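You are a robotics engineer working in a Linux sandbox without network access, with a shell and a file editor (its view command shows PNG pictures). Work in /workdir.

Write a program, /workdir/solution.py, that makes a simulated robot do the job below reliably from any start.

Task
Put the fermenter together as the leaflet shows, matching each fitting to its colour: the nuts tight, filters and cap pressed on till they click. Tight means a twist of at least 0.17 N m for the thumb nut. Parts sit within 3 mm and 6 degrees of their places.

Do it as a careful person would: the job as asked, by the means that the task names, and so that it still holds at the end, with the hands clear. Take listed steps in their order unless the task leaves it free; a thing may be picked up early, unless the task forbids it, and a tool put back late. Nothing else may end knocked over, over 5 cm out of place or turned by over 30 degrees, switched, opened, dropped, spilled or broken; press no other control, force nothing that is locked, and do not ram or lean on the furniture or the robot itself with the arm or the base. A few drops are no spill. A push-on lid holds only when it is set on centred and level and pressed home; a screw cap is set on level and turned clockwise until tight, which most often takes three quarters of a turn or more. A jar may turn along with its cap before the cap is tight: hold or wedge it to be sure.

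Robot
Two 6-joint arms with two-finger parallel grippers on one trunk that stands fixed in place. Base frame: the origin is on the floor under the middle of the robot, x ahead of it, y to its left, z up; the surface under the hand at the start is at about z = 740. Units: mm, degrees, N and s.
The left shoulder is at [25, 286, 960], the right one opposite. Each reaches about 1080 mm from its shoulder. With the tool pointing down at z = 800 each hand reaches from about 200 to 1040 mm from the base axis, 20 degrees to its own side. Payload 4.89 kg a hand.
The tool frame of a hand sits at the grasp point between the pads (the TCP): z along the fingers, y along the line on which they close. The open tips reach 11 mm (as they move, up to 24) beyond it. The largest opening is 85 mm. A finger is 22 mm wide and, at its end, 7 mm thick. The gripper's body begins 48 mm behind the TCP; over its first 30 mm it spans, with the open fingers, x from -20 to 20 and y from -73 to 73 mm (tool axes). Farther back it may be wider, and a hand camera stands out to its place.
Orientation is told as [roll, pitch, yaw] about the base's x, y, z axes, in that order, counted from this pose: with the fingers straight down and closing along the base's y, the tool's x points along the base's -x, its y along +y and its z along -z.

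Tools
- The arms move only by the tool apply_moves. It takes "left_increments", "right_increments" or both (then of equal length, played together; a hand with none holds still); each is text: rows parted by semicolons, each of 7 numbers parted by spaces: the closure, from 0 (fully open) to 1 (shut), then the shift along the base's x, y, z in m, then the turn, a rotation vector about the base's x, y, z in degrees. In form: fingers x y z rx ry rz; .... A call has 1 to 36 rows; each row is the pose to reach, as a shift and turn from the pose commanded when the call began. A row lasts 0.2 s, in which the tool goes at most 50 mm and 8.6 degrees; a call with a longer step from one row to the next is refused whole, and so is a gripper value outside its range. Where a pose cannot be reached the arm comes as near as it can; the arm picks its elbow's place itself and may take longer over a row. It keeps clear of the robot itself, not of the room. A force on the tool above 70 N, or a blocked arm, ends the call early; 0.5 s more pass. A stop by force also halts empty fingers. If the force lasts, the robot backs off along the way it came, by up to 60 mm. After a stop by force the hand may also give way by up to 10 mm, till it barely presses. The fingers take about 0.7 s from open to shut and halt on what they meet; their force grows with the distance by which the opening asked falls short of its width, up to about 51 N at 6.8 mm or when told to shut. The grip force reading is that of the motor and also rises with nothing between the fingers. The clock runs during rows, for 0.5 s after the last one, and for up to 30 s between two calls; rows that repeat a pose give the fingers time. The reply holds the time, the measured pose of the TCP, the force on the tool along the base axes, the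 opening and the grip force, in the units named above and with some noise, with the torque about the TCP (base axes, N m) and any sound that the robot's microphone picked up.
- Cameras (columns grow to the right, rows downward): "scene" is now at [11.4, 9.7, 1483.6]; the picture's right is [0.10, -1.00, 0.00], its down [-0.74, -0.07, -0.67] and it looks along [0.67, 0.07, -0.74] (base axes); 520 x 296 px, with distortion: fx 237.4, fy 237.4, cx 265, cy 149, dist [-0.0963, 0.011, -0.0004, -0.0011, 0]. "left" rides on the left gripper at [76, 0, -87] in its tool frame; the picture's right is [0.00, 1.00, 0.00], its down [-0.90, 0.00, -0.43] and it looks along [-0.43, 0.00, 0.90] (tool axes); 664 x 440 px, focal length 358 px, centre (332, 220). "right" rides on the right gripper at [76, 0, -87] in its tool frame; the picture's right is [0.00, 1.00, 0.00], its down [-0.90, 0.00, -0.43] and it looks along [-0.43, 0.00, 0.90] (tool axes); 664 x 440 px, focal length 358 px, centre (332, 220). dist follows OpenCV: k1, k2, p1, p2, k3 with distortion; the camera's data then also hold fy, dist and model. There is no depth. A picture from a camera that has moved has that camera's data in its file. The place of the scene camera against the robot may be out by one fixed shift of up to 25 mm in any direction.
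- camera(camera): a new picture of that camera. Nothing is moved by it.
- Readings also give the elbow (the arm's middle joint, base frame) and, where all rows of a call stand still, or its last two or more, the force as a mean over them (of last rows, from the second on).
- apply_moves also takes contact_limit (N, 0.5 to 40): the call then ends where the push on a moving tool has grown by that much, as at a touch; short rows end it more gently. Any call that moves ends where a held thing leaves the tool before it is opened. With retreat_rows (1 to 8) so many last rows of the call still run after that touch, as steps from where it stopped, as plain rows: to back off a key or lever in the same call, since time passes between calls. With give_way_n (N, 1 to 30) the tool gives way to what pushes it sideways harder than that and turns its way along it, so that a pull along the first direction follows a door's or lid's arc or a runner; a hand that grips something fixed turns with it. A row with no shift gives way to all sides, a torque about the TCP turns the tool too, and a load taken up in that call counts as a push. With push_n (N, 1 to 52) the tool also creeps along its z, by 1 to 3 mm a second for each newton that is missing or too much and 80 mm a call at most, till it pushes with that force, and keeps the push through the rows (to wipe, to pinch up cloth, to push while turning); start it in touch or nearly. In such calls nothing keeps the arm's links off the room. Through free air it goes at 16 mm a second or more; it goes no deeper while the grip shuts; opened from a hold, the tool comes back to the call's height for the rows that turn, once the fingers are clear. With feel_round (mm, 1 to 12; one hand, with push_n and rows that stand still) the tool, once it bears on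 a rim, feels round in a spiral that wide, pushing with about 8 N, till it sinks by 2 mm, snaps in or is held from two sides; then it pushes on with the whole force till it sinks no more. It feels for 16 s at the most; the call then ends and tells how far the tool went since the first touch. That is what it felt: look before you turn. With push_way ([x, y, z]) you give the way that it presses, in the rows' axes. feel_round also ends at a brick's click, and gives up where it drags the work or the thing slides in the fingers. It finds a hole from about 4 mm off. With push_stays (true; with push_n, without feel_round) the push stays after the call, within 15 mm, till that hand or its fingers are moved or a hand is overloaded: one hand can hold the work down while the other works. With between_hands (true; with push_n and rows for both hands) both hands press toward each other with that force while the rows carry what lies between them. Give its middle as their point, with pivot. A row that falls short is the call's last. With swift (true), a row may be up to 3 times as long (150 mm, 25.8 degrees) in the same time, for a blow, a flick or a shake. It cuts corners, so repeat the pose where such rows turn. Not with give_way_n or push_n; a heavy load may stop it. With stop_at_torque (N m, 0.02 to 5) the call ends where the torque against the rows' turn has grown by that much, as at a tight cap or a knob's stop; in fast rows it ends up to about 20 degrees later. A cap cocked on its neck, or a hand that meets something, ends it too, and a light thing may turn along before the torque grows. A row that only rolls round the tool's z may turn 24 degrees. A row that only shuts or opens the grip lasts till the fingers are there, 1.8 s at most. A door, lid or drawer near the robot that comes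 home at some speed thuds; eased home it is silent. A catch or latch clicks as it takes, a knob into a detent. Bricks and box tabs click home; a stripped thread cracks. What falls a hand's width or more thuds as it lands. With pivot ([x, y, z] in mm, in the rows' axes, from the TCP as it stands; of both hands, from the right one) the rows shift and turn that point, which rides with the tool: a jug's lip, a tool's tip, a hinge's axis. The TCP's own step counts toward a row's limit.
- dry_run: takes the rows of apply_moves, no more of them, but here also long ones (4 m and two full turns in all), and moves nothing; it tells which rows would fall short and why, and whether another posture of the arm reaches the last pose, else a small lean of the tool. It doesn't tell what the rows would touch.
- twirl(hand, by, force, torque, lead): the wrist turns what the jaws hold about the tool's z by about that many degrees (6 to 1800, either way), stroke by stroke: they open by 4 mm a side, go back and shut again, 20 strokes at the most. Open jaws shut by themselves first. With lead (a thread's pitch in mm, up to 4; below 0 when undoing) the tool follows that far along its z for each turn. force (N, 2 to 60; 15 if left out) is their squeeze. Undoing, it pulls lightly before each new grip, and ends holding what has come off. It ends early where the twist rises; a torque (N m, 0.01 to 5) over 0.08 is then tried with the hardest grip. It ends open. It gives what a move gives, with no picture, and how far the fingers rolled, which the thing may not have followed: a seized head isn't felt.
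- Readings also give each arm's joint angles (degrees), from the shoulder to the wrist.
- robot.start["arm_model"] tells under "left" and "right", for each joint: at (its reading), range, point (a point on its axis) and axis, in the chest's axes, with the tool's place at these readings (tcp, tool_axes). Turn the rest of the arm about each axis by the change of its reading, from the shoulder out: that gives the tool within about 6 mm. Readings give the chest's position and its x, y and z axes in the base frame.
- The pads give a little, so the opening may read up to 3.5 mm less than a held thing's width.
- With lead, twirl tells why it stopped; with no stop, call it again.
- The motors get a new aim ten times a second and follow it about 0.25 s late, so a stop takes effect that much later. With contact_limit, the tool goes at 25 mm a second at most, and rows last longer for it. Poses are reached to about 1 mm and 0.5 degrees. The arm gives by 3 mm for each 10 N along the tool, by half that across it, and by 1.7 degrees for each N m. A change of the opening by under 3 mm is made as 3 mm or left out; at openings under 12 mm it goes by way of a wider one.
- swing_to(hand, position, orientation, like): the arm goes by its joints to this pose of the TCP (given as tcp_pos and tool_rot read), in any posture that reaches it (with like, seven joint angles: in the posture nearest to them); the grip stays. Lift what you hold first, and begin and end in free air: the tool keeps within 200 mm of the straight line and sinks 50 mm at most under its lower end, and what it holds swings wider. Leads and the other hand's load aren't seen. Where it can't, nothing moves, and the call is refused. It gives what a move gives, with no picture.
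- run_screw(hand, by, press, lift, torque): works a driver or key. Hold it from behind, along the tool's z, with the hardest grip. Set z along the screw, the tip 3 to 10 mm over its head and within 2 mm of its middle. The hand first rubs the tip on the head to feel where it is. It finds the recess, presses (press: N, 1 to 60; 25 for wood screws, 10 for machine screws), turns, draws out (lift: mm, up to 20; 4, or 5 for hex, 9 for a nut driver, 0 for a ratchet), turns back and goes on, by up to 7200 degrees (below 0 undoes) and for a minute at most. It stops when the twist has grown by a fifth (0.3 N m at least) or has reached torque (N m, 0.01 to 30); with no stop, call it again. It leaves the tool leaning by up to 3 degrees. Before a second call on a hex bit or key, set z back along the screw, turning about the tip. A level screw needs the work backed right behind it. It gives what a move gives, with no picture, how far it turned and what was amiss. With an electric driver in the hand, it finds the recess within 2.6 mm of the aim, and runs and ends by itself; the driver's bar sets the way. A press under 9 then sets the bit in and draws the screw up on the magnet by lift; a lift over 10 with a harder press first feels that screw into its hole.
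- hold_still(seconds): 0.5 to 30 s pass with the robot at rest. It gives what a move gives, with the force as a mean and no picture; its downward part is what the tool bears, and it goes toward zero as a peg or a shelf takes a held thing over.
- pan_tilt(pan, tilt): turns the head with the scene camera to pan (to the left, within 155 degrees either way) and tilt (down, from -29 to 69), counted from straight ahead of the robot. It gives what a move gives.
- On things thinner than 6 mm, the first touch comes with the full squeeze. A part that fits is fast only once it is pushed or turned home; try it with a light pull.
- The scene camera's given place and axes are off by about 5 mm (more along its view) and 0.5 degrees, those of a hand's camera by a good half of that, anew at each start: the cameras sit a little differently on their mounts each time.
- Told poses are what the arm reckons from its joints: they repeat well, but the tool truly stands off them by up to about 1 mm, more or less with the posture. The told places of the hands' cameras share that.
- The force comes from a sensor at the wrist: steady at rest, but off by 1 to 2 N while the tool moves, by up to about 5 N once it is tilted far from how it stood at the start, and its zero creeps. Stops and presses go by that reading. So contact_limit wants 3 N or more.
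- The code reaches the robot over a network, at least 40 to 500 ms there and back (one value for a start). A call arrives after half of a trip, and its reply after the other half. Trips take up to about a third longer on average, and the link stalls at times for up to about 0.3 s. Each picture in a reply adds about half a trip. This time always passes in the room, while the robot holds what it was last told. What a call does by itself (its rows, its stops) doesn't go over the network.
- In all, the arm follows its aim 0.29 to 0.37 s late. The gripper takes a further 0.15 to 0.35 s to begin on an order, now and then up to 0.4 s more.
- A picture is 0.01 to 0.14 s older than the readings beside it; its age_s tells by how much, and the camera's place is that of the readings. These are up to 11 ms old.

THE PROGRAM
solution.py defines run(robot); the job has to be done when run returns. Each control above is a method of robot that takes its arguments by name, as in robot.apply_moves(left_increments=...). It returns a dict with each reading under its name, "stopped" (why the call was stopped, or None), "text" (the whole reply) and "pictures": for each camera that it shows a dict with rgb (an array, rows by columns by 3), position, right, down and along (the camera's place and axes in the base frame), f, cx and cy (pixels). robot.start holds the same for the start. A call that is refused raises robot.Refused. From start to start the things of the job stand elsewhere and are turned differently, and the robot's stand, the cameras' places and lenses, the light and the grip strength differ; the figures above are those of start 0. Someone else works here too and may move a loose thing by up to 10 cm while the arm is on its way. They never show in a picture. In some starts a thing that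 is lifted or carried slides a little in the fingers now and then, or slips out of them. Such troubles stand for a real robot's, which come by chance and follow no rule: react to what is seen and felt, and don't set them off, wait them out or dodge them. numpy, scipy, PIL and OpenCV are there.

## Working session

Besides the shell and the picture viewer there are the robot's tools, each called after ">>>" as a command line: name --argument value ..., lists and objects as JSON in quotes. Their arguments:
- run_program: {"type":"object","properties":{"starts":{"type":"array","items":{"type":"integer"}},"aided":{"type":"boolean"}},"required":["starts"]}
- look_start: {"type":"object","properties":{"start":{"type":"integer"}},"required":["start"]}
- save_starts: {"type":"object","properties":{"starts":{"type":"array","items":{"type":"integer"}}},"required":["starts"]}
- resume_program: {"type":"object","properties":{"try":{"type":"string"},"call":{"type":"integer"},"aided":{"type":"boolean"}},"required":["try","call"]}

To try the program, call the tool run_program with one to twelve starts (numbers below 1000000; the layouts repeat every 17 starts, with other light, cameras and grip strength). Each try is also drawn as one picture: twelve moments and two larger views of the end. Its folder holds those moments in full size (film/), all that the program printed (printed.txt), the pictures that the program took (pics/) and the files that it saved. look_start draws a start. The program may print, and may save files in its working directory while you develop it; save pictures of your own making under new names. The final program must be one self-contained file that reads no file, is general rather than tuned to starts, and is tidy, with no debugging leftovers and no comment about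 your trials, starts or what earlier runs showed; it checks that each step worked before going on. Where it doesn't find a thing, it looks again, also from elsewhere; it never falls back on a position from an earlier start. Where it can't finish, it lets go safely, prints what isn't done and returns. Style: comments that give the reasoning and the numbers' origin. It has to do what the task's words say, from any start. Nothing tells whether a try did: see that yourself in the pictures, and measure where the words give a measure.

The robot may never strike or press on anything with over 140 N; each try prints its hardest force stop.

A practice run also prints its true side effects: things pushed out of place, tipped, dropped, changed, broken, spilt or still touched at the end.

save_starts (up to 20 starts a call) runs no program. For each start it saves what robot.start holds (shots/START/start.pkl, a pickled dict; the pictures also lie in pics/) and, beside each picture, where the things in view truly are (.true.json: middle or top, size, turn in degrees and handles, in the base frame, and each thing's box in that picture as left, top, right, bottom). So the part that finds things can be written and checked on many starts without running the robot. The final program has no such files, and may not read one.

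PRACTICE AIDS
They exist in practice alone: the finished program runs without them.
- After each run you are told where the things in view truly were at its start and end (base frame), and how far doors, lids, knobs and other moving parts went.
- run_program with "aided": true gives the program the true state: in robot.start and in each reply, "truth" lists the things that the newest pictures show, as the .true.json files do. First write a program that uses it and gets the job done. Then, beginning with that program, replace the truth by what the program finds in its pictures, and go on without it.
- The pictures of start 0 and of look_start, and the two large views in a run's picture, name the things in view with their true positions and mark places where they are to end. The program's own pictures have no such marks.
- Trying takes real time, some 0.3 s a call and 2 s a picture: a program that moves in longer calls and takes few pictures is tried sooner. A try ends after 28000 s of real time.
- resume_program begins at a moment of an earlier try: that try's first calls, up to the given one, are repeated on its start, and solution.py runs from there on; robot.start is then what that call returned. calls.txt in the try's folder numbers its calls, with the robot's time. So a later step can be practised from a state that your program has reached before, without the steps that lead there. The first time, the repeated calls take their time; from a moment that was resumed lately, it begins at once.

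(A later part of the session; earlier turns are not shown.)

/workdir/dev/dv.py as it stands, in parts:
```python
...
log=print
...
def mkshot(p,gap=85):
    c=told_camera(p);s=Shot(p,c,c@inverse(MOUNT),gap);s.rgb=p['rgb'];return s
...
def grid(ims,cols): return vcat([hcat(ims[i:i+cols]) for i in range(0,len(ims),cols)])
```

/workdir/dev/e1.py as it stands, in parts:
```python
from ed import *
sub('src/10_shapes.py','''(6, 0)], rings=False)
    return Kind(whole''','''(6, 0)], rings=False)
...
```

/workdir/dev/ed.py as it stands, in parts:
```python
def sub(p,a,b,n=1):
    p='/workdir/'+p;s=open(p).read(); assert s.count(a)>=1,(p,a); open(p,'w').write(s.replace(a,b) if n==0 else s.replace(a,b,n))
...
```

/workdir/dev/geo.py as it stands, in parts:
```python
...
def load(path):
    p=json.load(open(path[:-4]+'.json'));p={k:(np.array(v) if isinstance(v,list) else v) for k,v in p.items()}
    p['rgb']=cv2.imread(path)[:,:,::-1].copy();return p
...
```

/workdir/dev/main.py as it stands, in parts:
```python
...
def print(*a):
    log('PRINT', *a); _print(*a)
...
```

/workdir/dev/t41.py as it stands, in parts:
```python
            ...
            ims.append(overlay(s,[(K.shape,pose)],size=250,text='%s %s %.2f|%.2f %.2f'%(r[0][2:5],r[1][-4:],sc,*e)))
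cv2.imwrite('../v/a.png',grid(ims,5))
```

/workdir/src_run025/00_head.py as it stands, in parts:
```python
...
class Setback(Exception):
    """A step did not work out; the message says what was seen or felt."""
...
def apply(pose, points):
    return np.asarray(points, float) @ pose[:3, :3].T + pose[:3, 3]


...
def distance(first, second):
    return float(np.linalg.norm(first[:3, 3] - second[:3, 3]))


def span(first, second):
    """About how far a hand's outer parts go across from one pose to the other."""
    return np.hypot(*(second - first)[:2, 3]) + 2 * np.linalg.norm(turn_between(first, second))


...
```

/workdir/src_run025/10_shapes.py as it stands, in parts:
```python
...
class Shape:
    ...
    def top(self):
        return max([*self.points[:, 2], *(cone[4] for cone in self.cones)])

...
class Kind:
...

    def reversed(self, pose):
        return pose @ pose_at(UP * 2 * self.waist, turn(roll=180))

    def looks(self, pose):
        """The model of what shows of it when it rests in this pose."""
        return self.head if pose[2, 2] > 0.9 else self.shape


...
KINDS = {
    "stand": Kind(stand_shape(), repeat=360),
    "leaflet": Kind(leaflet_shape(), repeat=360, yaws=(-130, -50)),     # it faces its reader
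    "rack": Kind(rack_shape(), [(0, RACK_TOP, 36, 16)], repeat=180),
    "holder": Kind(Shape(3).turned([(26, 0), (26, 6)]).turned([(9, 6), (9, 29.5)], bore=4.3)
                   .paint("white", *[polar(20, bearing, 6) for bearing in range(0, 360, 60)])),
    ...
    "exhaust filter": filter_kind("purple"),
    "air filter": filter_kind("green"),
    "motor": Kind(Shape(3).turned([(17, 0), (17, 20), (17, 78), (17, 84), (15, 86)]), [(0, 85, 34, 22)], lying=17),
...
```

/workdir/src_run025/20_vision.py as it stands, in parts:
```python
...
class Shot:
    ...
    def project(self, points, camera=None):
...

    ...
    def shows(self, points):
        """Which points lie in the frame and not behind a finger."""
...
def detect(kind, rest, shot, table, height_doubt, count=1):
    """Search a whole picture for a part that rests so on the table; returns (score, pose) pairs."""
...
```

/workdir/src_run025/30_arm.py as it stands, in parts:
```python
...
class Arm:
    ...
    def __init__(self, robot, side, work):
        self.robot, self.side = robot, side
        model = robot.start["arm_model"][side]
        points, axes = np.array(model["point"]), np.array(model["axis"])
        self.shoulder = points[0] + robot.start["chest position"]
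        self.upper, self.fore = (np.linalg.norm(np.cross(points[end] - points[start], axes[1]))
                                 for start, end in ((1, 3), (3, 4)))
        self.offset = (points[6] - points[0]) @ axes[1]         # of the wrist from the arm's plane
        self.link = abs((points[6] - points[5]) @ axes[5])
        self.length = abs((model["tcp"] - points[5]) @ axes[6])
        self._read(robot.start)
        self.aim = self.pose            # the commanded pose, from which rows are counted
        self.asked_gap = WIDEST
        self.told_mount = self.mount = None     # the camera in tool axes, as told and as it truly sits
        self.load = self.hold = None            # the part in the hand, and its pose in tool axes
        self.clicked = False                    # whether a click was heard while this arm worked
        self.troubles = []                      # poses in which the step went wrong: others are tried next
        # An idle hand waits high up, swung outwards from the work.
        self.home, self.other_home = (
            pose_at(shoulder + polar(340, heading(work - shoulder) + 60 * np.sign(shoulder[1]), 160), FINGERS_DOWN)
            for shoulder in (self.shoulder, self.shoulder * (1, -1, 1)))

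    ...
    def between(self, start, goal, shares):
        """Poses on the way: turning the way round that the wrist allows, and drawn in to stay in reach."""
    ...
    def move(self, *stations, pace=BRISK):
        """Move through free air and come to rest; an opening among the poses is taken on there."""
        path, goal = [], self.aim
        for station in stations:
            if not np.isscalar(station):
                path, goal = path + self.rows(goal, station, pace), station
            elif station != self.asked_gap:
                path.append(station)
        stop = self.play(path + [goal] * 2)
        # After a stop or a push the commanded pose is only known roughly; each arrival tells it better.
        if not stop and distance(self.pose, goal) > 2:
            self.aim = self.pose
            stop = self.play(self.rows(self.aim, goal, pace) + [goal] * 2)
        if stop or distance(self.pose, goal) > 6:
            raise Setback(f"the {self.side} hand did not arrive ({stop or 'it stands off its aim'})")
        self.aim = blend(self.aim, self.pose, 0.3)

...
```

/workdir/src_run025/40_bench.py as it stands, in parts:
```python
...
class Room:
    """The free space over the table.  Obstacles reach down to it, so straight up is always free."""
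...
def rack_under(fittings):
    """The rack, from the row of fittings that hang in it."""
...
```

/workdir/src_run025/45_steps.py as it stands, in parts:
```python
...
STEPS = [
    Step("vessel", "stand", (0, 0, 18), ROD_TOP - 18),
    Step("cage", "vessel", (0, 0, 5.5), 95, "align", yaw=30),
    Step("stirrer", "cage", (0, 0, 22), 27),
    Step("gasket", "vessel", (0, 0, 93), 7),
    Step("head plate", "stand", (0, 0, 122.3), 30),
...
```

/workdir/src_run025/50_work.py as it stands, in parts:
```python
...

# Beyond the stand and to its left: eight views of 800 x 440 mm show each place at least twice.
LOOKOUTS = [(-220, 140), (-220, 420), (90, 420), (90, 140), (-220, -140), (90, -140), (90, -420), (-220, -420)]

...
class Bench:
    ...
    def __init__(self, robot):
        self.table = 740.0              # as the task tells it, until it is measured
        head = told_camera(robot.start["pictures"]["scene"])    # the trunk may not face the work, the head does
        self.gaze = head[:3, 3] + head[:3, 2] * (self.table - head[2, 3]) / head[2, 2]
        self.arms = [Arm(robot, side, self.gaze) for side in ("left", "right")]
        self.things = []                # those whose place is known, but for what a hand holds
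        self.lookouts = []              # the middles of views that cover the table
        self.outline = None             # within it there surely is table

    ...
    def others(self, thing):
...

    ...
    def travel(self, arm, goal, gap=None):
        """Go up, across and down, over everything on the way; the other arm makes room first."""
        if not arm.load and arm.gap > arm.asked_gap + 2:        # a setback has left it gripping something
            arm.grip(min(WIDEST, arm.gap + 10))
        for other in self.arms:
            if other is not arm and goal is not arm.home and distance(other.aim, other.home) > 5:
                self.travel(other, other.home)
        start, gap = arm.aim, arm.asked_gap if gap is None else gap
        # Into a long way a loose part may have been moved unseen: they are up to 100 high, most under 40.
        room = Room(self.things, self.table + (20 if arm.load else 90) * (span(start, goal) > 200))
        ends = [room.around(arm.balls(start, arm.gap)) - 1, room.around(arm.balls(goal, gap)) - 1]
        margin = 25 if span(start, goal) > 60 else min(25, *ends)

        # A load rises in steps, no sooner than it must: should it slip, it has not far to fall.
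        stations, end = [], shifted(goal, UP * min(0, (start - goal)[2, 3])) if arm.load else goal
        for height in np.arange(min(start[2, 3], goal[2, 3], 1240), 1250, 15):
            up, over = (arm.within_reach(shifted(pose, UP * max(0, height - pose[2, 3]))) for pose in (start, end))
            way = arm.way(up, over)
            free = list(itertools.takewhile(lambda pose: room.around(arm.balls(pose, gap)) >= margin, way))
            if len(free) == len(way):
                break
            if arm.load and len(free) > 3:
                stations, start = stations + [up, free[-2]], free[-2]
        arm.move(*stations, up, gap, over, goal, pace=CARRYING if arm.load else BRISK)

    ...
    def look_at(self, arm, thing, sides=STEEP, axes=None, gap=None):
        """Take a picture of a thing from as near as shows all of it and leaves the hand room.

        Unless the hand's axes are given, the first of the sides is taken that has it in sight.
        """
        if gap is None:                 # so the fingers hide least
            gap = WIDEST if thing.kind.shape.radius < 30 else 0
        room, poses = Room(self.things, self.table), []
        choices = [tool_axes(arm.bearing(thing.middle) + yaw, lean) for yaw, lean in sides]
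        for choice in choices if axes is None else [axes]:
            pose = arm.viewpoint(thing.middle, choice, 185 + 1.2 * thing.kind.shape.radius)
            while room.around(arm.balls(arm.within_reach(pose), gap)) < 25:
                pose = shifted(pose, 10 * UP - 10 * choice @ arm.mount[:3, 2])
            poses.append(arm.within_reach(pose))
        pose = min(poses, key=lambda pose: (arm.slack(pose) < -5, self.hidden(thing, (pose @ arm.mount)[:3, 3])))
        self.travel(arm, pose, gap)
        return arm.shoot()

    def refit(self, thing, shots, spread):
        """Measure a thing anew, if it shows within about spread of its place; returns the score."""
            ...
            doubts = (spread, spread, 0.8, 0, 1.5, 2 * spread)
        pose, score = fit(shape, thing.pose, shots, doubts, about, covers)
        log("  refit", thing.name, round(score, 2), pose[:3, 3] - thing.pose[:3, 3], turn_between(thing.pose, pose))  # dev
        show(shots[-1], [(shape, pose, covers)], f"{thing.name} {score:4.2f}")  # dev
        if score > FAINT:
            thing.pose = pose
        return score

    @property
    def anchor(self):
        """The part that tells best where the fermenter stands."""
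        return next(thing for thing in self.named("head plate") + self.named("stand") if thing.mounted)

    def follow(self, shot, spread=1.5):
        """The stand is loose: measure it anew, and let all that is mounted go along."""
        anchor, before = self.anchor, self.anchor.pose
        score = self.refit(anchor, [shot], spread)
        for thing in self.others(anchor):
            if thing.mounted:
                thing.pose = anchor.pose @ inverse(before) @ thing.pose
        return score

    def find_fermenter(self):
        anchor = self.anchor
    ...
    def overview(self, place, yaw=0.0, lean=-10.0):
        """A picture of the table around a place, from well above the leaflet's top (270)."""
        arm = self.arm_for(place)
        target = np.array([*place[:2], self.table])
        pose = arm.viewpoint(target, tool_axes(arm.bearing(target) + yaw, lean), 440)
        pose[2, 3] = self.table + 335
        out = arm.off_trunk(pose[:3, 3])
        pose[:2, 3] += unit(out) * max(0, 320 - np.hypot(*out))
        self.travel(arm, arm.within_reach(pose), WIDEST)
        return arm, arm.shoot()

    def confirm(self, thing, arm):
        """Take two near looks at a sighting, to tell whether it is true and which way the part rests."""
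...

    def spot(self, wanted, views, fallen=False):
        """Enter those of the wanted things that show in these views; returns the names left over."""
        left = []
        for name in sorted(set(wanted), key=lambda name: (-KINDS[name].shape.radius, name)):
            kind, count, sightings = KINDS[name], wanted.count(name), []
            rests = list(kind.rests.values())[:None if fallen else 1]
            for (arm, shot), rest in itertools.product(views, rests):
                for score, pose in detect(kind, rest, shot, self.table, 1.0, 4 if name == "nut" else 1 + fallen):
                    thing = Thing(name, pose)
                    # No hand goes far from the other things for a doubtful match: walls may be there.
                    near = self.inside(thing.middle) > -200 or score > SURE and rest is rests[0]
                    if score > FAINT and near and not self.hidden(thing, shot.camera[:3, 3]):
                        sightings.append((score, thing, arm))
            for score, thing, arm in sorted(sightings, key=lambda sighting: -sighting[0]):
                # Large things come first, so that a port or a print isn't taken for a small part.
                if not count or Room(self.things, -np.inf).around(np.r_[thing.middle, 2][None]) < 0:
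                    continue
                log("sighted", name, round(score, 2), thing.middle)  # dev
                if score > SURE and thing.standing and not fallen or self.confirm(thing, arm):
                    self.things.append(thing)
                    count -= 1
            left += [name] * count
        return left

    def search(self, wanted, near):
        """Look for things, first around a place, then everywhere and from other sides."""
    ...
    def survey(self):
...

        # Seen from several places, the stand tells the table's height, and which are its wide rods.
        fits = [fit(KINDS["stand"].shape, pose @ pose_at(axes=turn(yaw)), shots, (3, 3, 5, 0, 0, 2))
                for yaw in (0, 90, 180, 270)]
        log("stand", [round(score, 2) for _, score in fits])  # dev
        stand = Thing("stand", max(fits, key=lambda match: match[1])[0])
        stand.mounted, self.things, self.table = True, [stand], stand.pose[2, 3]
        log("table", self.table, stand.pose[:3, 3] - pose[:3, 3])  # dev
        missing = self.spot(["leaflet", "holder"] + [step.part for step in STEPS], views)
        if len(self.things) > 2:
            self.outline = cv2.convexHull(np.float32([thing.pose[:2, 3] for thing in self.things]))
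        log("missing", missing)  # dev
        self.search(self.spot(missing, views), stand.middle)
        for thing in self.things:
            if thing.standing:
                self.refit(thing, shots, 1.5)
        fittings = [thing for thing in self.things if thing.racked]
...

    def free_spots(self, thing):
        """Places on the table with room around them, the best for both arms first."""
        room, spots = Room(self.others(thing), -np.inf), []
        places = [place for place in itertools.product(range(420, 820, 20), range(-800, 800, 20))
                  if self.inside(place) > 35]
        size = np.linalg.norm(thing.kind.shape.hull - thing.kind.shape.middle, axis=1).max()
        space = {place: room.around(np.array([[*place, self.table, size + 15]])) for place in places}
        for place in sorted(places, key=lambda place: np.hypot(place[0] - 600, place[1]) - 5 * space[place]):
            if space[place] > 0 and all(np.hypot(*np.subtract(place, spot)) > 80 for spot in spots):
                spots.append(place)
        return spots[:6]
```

```bash
cd /workdir/dev; cat > t45.py <<'EOF'
from dv import *
import dv
dv.log=lambda *a:None
fs=sorted(glob.glob('../runs/025_start2015/pics/*.json'),key=lambda f:int(os.path.basename(f).split('_')[0]))[-36:]
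ims=[]
for f in fs:
    p=json.load(open(f));p['rgb']=cv2.imread(f[:-4]+'png')[:,:,::-1];s=mkshot(p)
    P=np.array([[875,114,742.]])
    if not s.shows(P)[0]: continue
    K=KINDS['air filter'];r=[(round(sc,2),apply(q,K.shape.middle).round()) for rest in K.rests.values() for sc,q in detect(K,rest,s,731,1.0,2) if sc>.3]
    print(os.path.basename(f),s.camera[:3,3].round(),r[:3])
    u,v=s.project(P)[0].astype(int);im=cv2.copyMakeBorder(p['rgb'][:,:,::-1].copy(),80,80,80,80,0)[v:v+160,u:u+160];im=cv2.resize(im,None,fx=2,fy=2)[::-1,::-1].copy();cv2.putText(im,os.path.basename(f),(2,12),0,.42,(0,255,255),1);ims.append(im)
cv2.imwrite('../v/a.png',grid(ims,4))
EOF
python3 t45.py
```

```text
1171_right.json [ 684.  -36. 1172.] []
1174_left.json [ 648.  387. 1102.] [(0.38, array([763., 404., 750.])), (0.38, array([764., 412., 750.])), (0.33, array([751., 407., 750.]))]
1178_left.json [ 681.  461. 1102.] []
1180_left.json [ 587.  385. 1132.] [(0.36, array([767., 407., 750.]))]
1182_left.json [ 589.  405. 1165.] [(0.33, array([772., 404., 742.])), (0.38, array([785., 397., 750.])), (0.34, array([759., 398., 750.]))]
1191_left.json [ 715.  323. 1164.] [(0.35, array([719., 434., 742.])), (0.3, array([718., 439., 750.])), (0.37, array([719., 425., 750.]))]
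1195_left.json [ 452.  196. 1165.] []
1200_right.json [ 677.  -30. 1162.] [(0.55, array([1126.,   37.,  742.]))]
1206_right.json [ 599. -104. 1163.] []
1213_left.json [ 868.  307. 1174.] [(0.33, array([655., 438., 742.])), (0.33, array([638., 458., 742.])), (0.42, array([661., 435., 749.]))]
1217_left.json [ 594.  140. 1174.] [(0.36, array([776., 493., 742.]))]
1224_right.json [ 885.   17. 1172.] []
1234_right.json [ 747.  -83. 1172.] []
1240_left.json [ 815.  369. 1174.] [(0.33, array([673., 408., 742.])), (0.37, array([677., 411., 750.])), (0.35, array([664., 420., 750.]))]
1244_left.json [ 559.  215. 1174.] []
1249_right.json [ 724.   50. 1172.] []
1255_right.json [ 684.  -36. 1172.] []
1258_left.json [ 648.  387. 1102.] [(0.33, array([763., 405., 750.])), (0.34, array([751., 407., 750.]))]
1262_left.json [ 682.  460. 1102.] [(0.34, array([736., 356., 750.]))]
```

View /workdir/v/a.png

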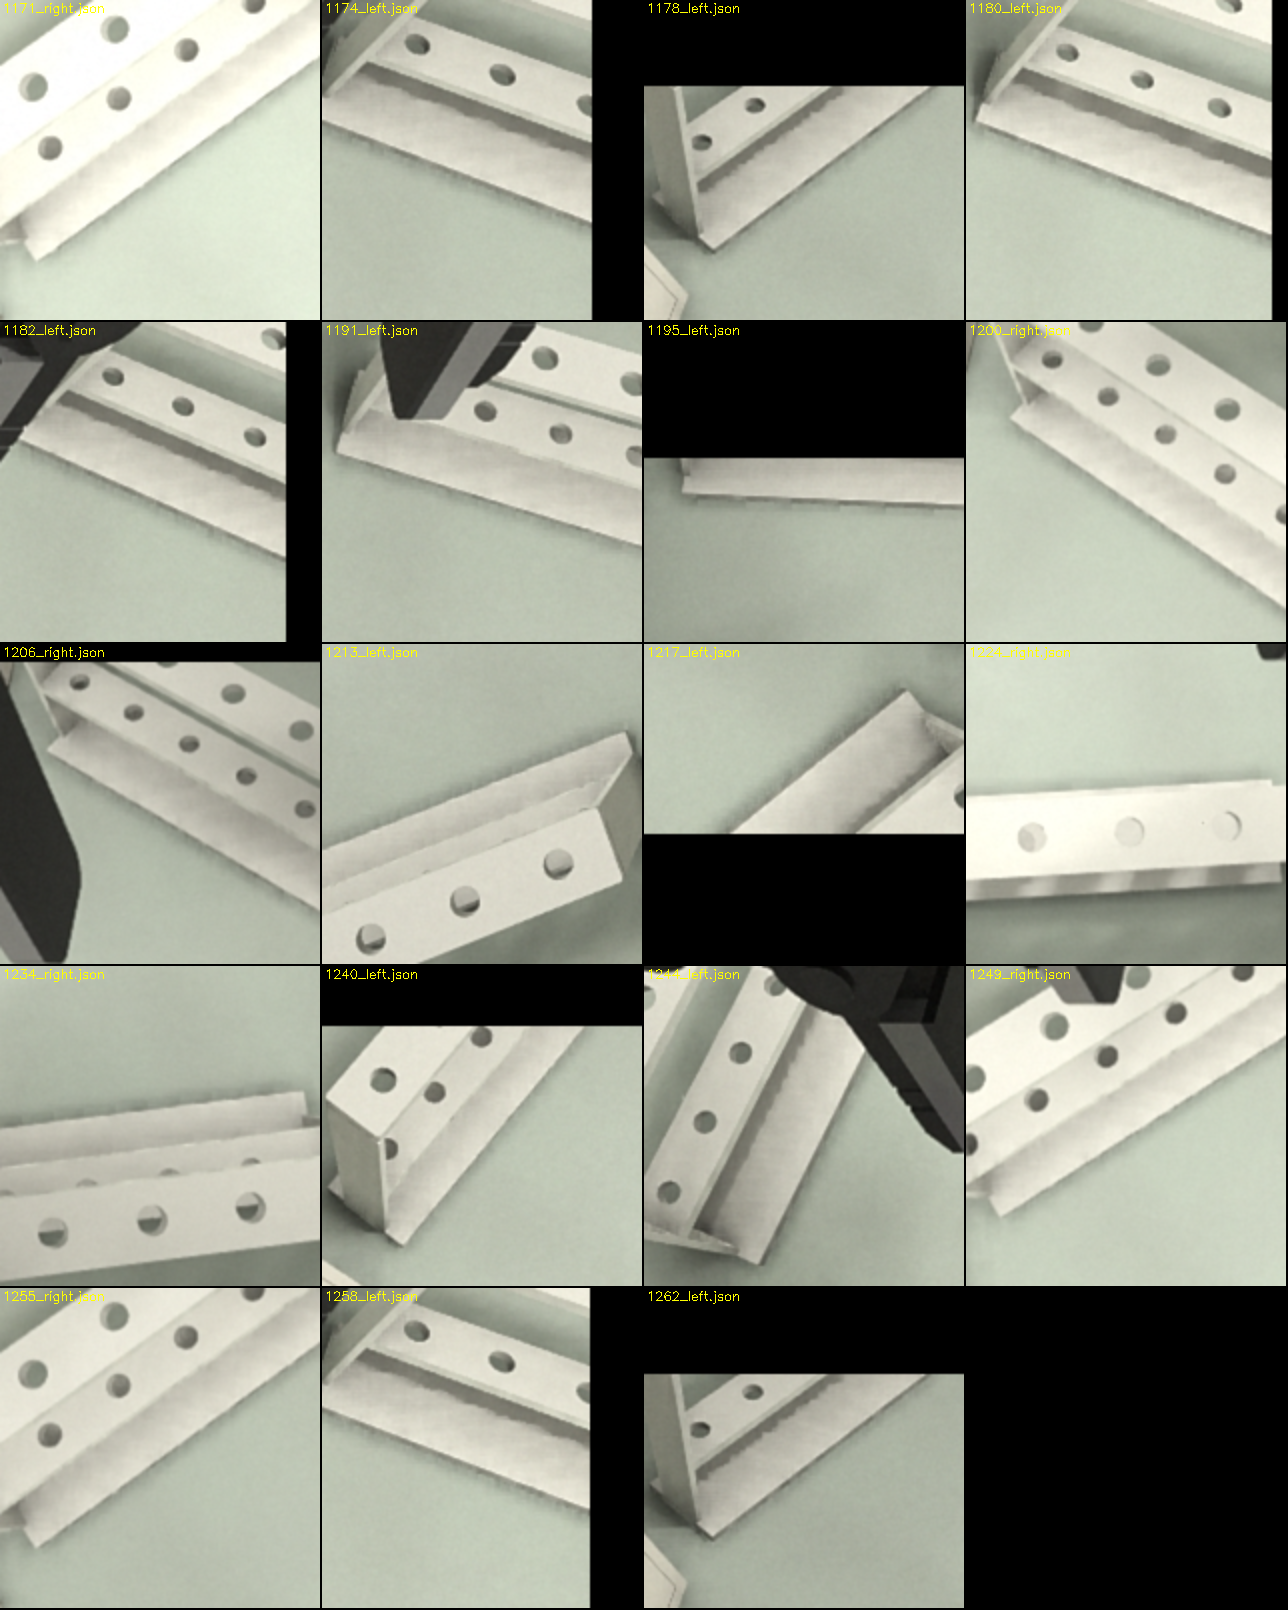

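```bash
cd /workdir/dev; cat > /tmp/e6.py <<'EOF'
from ed import *
sub('src/10_shapes.py','''    def reversed(self, pose):
''','''    @property
    def height(self):
        """How far it stands up from the table as it is laid out."""
        rest = next(iter(self.rests.values()))
        return max([apply(rest, self.shape.hull)[:, 2].max()] + [block[4] for block in self.shape.blocks])

    def reversed(self, pose):
''')
sub('src/30_arm.py','''        self.troubles = [] ''','''        self.blocked = False                    # whether its last move met something in air taken for free
        self.troubles = [] ''')
sub('src/30_arm.py','''        if stop or distance(self.pose, goal) > 6:
''','''        self.blocked = bool(stop) or distance(self.pose, goal) > 6
        if self.blocked:
''')
sub('src/50_work.py','''
# Beyond the stand and to its left''','''TALLEST = max(kind.height for kind in KINDS.values())
LOW = 40.0              # a hand that takes a near look passes over things up to this height

# Beyond the stand and to its left''')
sub('src/50_work.py','''        self.lookouts = []  ''','''        self.unseen = 0.0               # how high things may stand that have not been found yet
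        self.lookouts = []  ''')
between('src/50_work.py','''        # Into a long way a loose part''','''        ends = [room''','''        # Into a long way a loose part may have been moved unseen: they are up to 100 high, most under 40.
        moved = (20 if arm.load else 90) * (span(start, goal) > 200)
        room = Room(self.things, self.table + max(moved, self.unseen, TALLEST * (arm.blocked and not arm.load)))
''')
sub('src/50_work.py','''room, poses = Room(self.things, self.table), []''','''room, poses = Room([thing, *self.others(thing)], self.table + self.unseen), []''')
sub('src/50_work.py','''    def spot(self, wanted, views, fallen=False):''','''    def spot(self, wanted, views, fallen=False, go_near=True):''')
sub('src/50_work.py','''and not fallen or self.confirm(thing, arm):''','''and not fallen or go_near and self.confirm(thing, arm):''')
sub('src/50_work.py','''        self.things = []
        for arm in self.arms:''','''        self.things, self.unseen = [], TALLEST
        for arm in self.arms:''')
between('src/50_work.py','''        missing = self.spot(["leaflet"''','''    def free_spots''','''        missing = self.spot(["leaflet", "holder"] + [step.part for step in STEPS], views, go_near=False)
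        self.draw_outline()
        log("missing", missing)  # dev

        # The rest needs near looks.  Tall things come first, or the hand might go down on one of them.
        self.unseen = max(KINDS[name].height for name in missing + ["rack"])
        self.search(self.spot([name for name in missing if KINDS[name].height > LOW], views), stand.middle)
        for thing in self.things:
            self.refit(thing, shots, 1.5)
        fittings = [thing for thing in self.things if thing.racked]
        if len(fittings) < 2:
            raise Setback("the rack is nowhere to be seen")
        self.things.append(rack_under(fittings))
        self.unseen = 0.0
        self.draw_outline()
        self.search(self.spot([name for name in missing if KINDS[name].height <= LOW], views), stand.middle)
        self.draw_outline()

    def draw_outline(self):
        self.outline = cv2.convexHull(np.float32([thing.pose[:2, 3] for thing in self.things]))

''')
sub('src/50_work.py','''from well above the leaflet's top (270).''','''from well above the leaflet's top.''')
EOF
PYTHONPATH=. python3 /tmp/e6.py; python3 -c "
from dv import *
print({k:round(v.height) for k,v in KINDS.items()})
for n in (1,2): print(cv2.pointPolygonTest(cv2.convexHull(np.float32([[1,2],[5,5]][:n])),np.float32([3,9]),True))
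"; cd ..; dev/build.sh 0
```

```text
{'stand': 142, 'leaflet': 264, 'rack': 114, 'holder': 30, 'vessel': 100, 'cage': 90, 'stirrer': 38, 'gasket': 10, 'head plate': 32, 'nut': 18, 'temperature probe': 156, 'oxygen probe': 162, 'acidity probe': 162, 'sampling pipe': 152, 'exhaust cooler': 174, 'air pipe': 152, 'cap': 18, 'exhaust filter': 22, 'air filter': 22, 'motor': 86}
-7.280109889280518
-4.47213595499958
```

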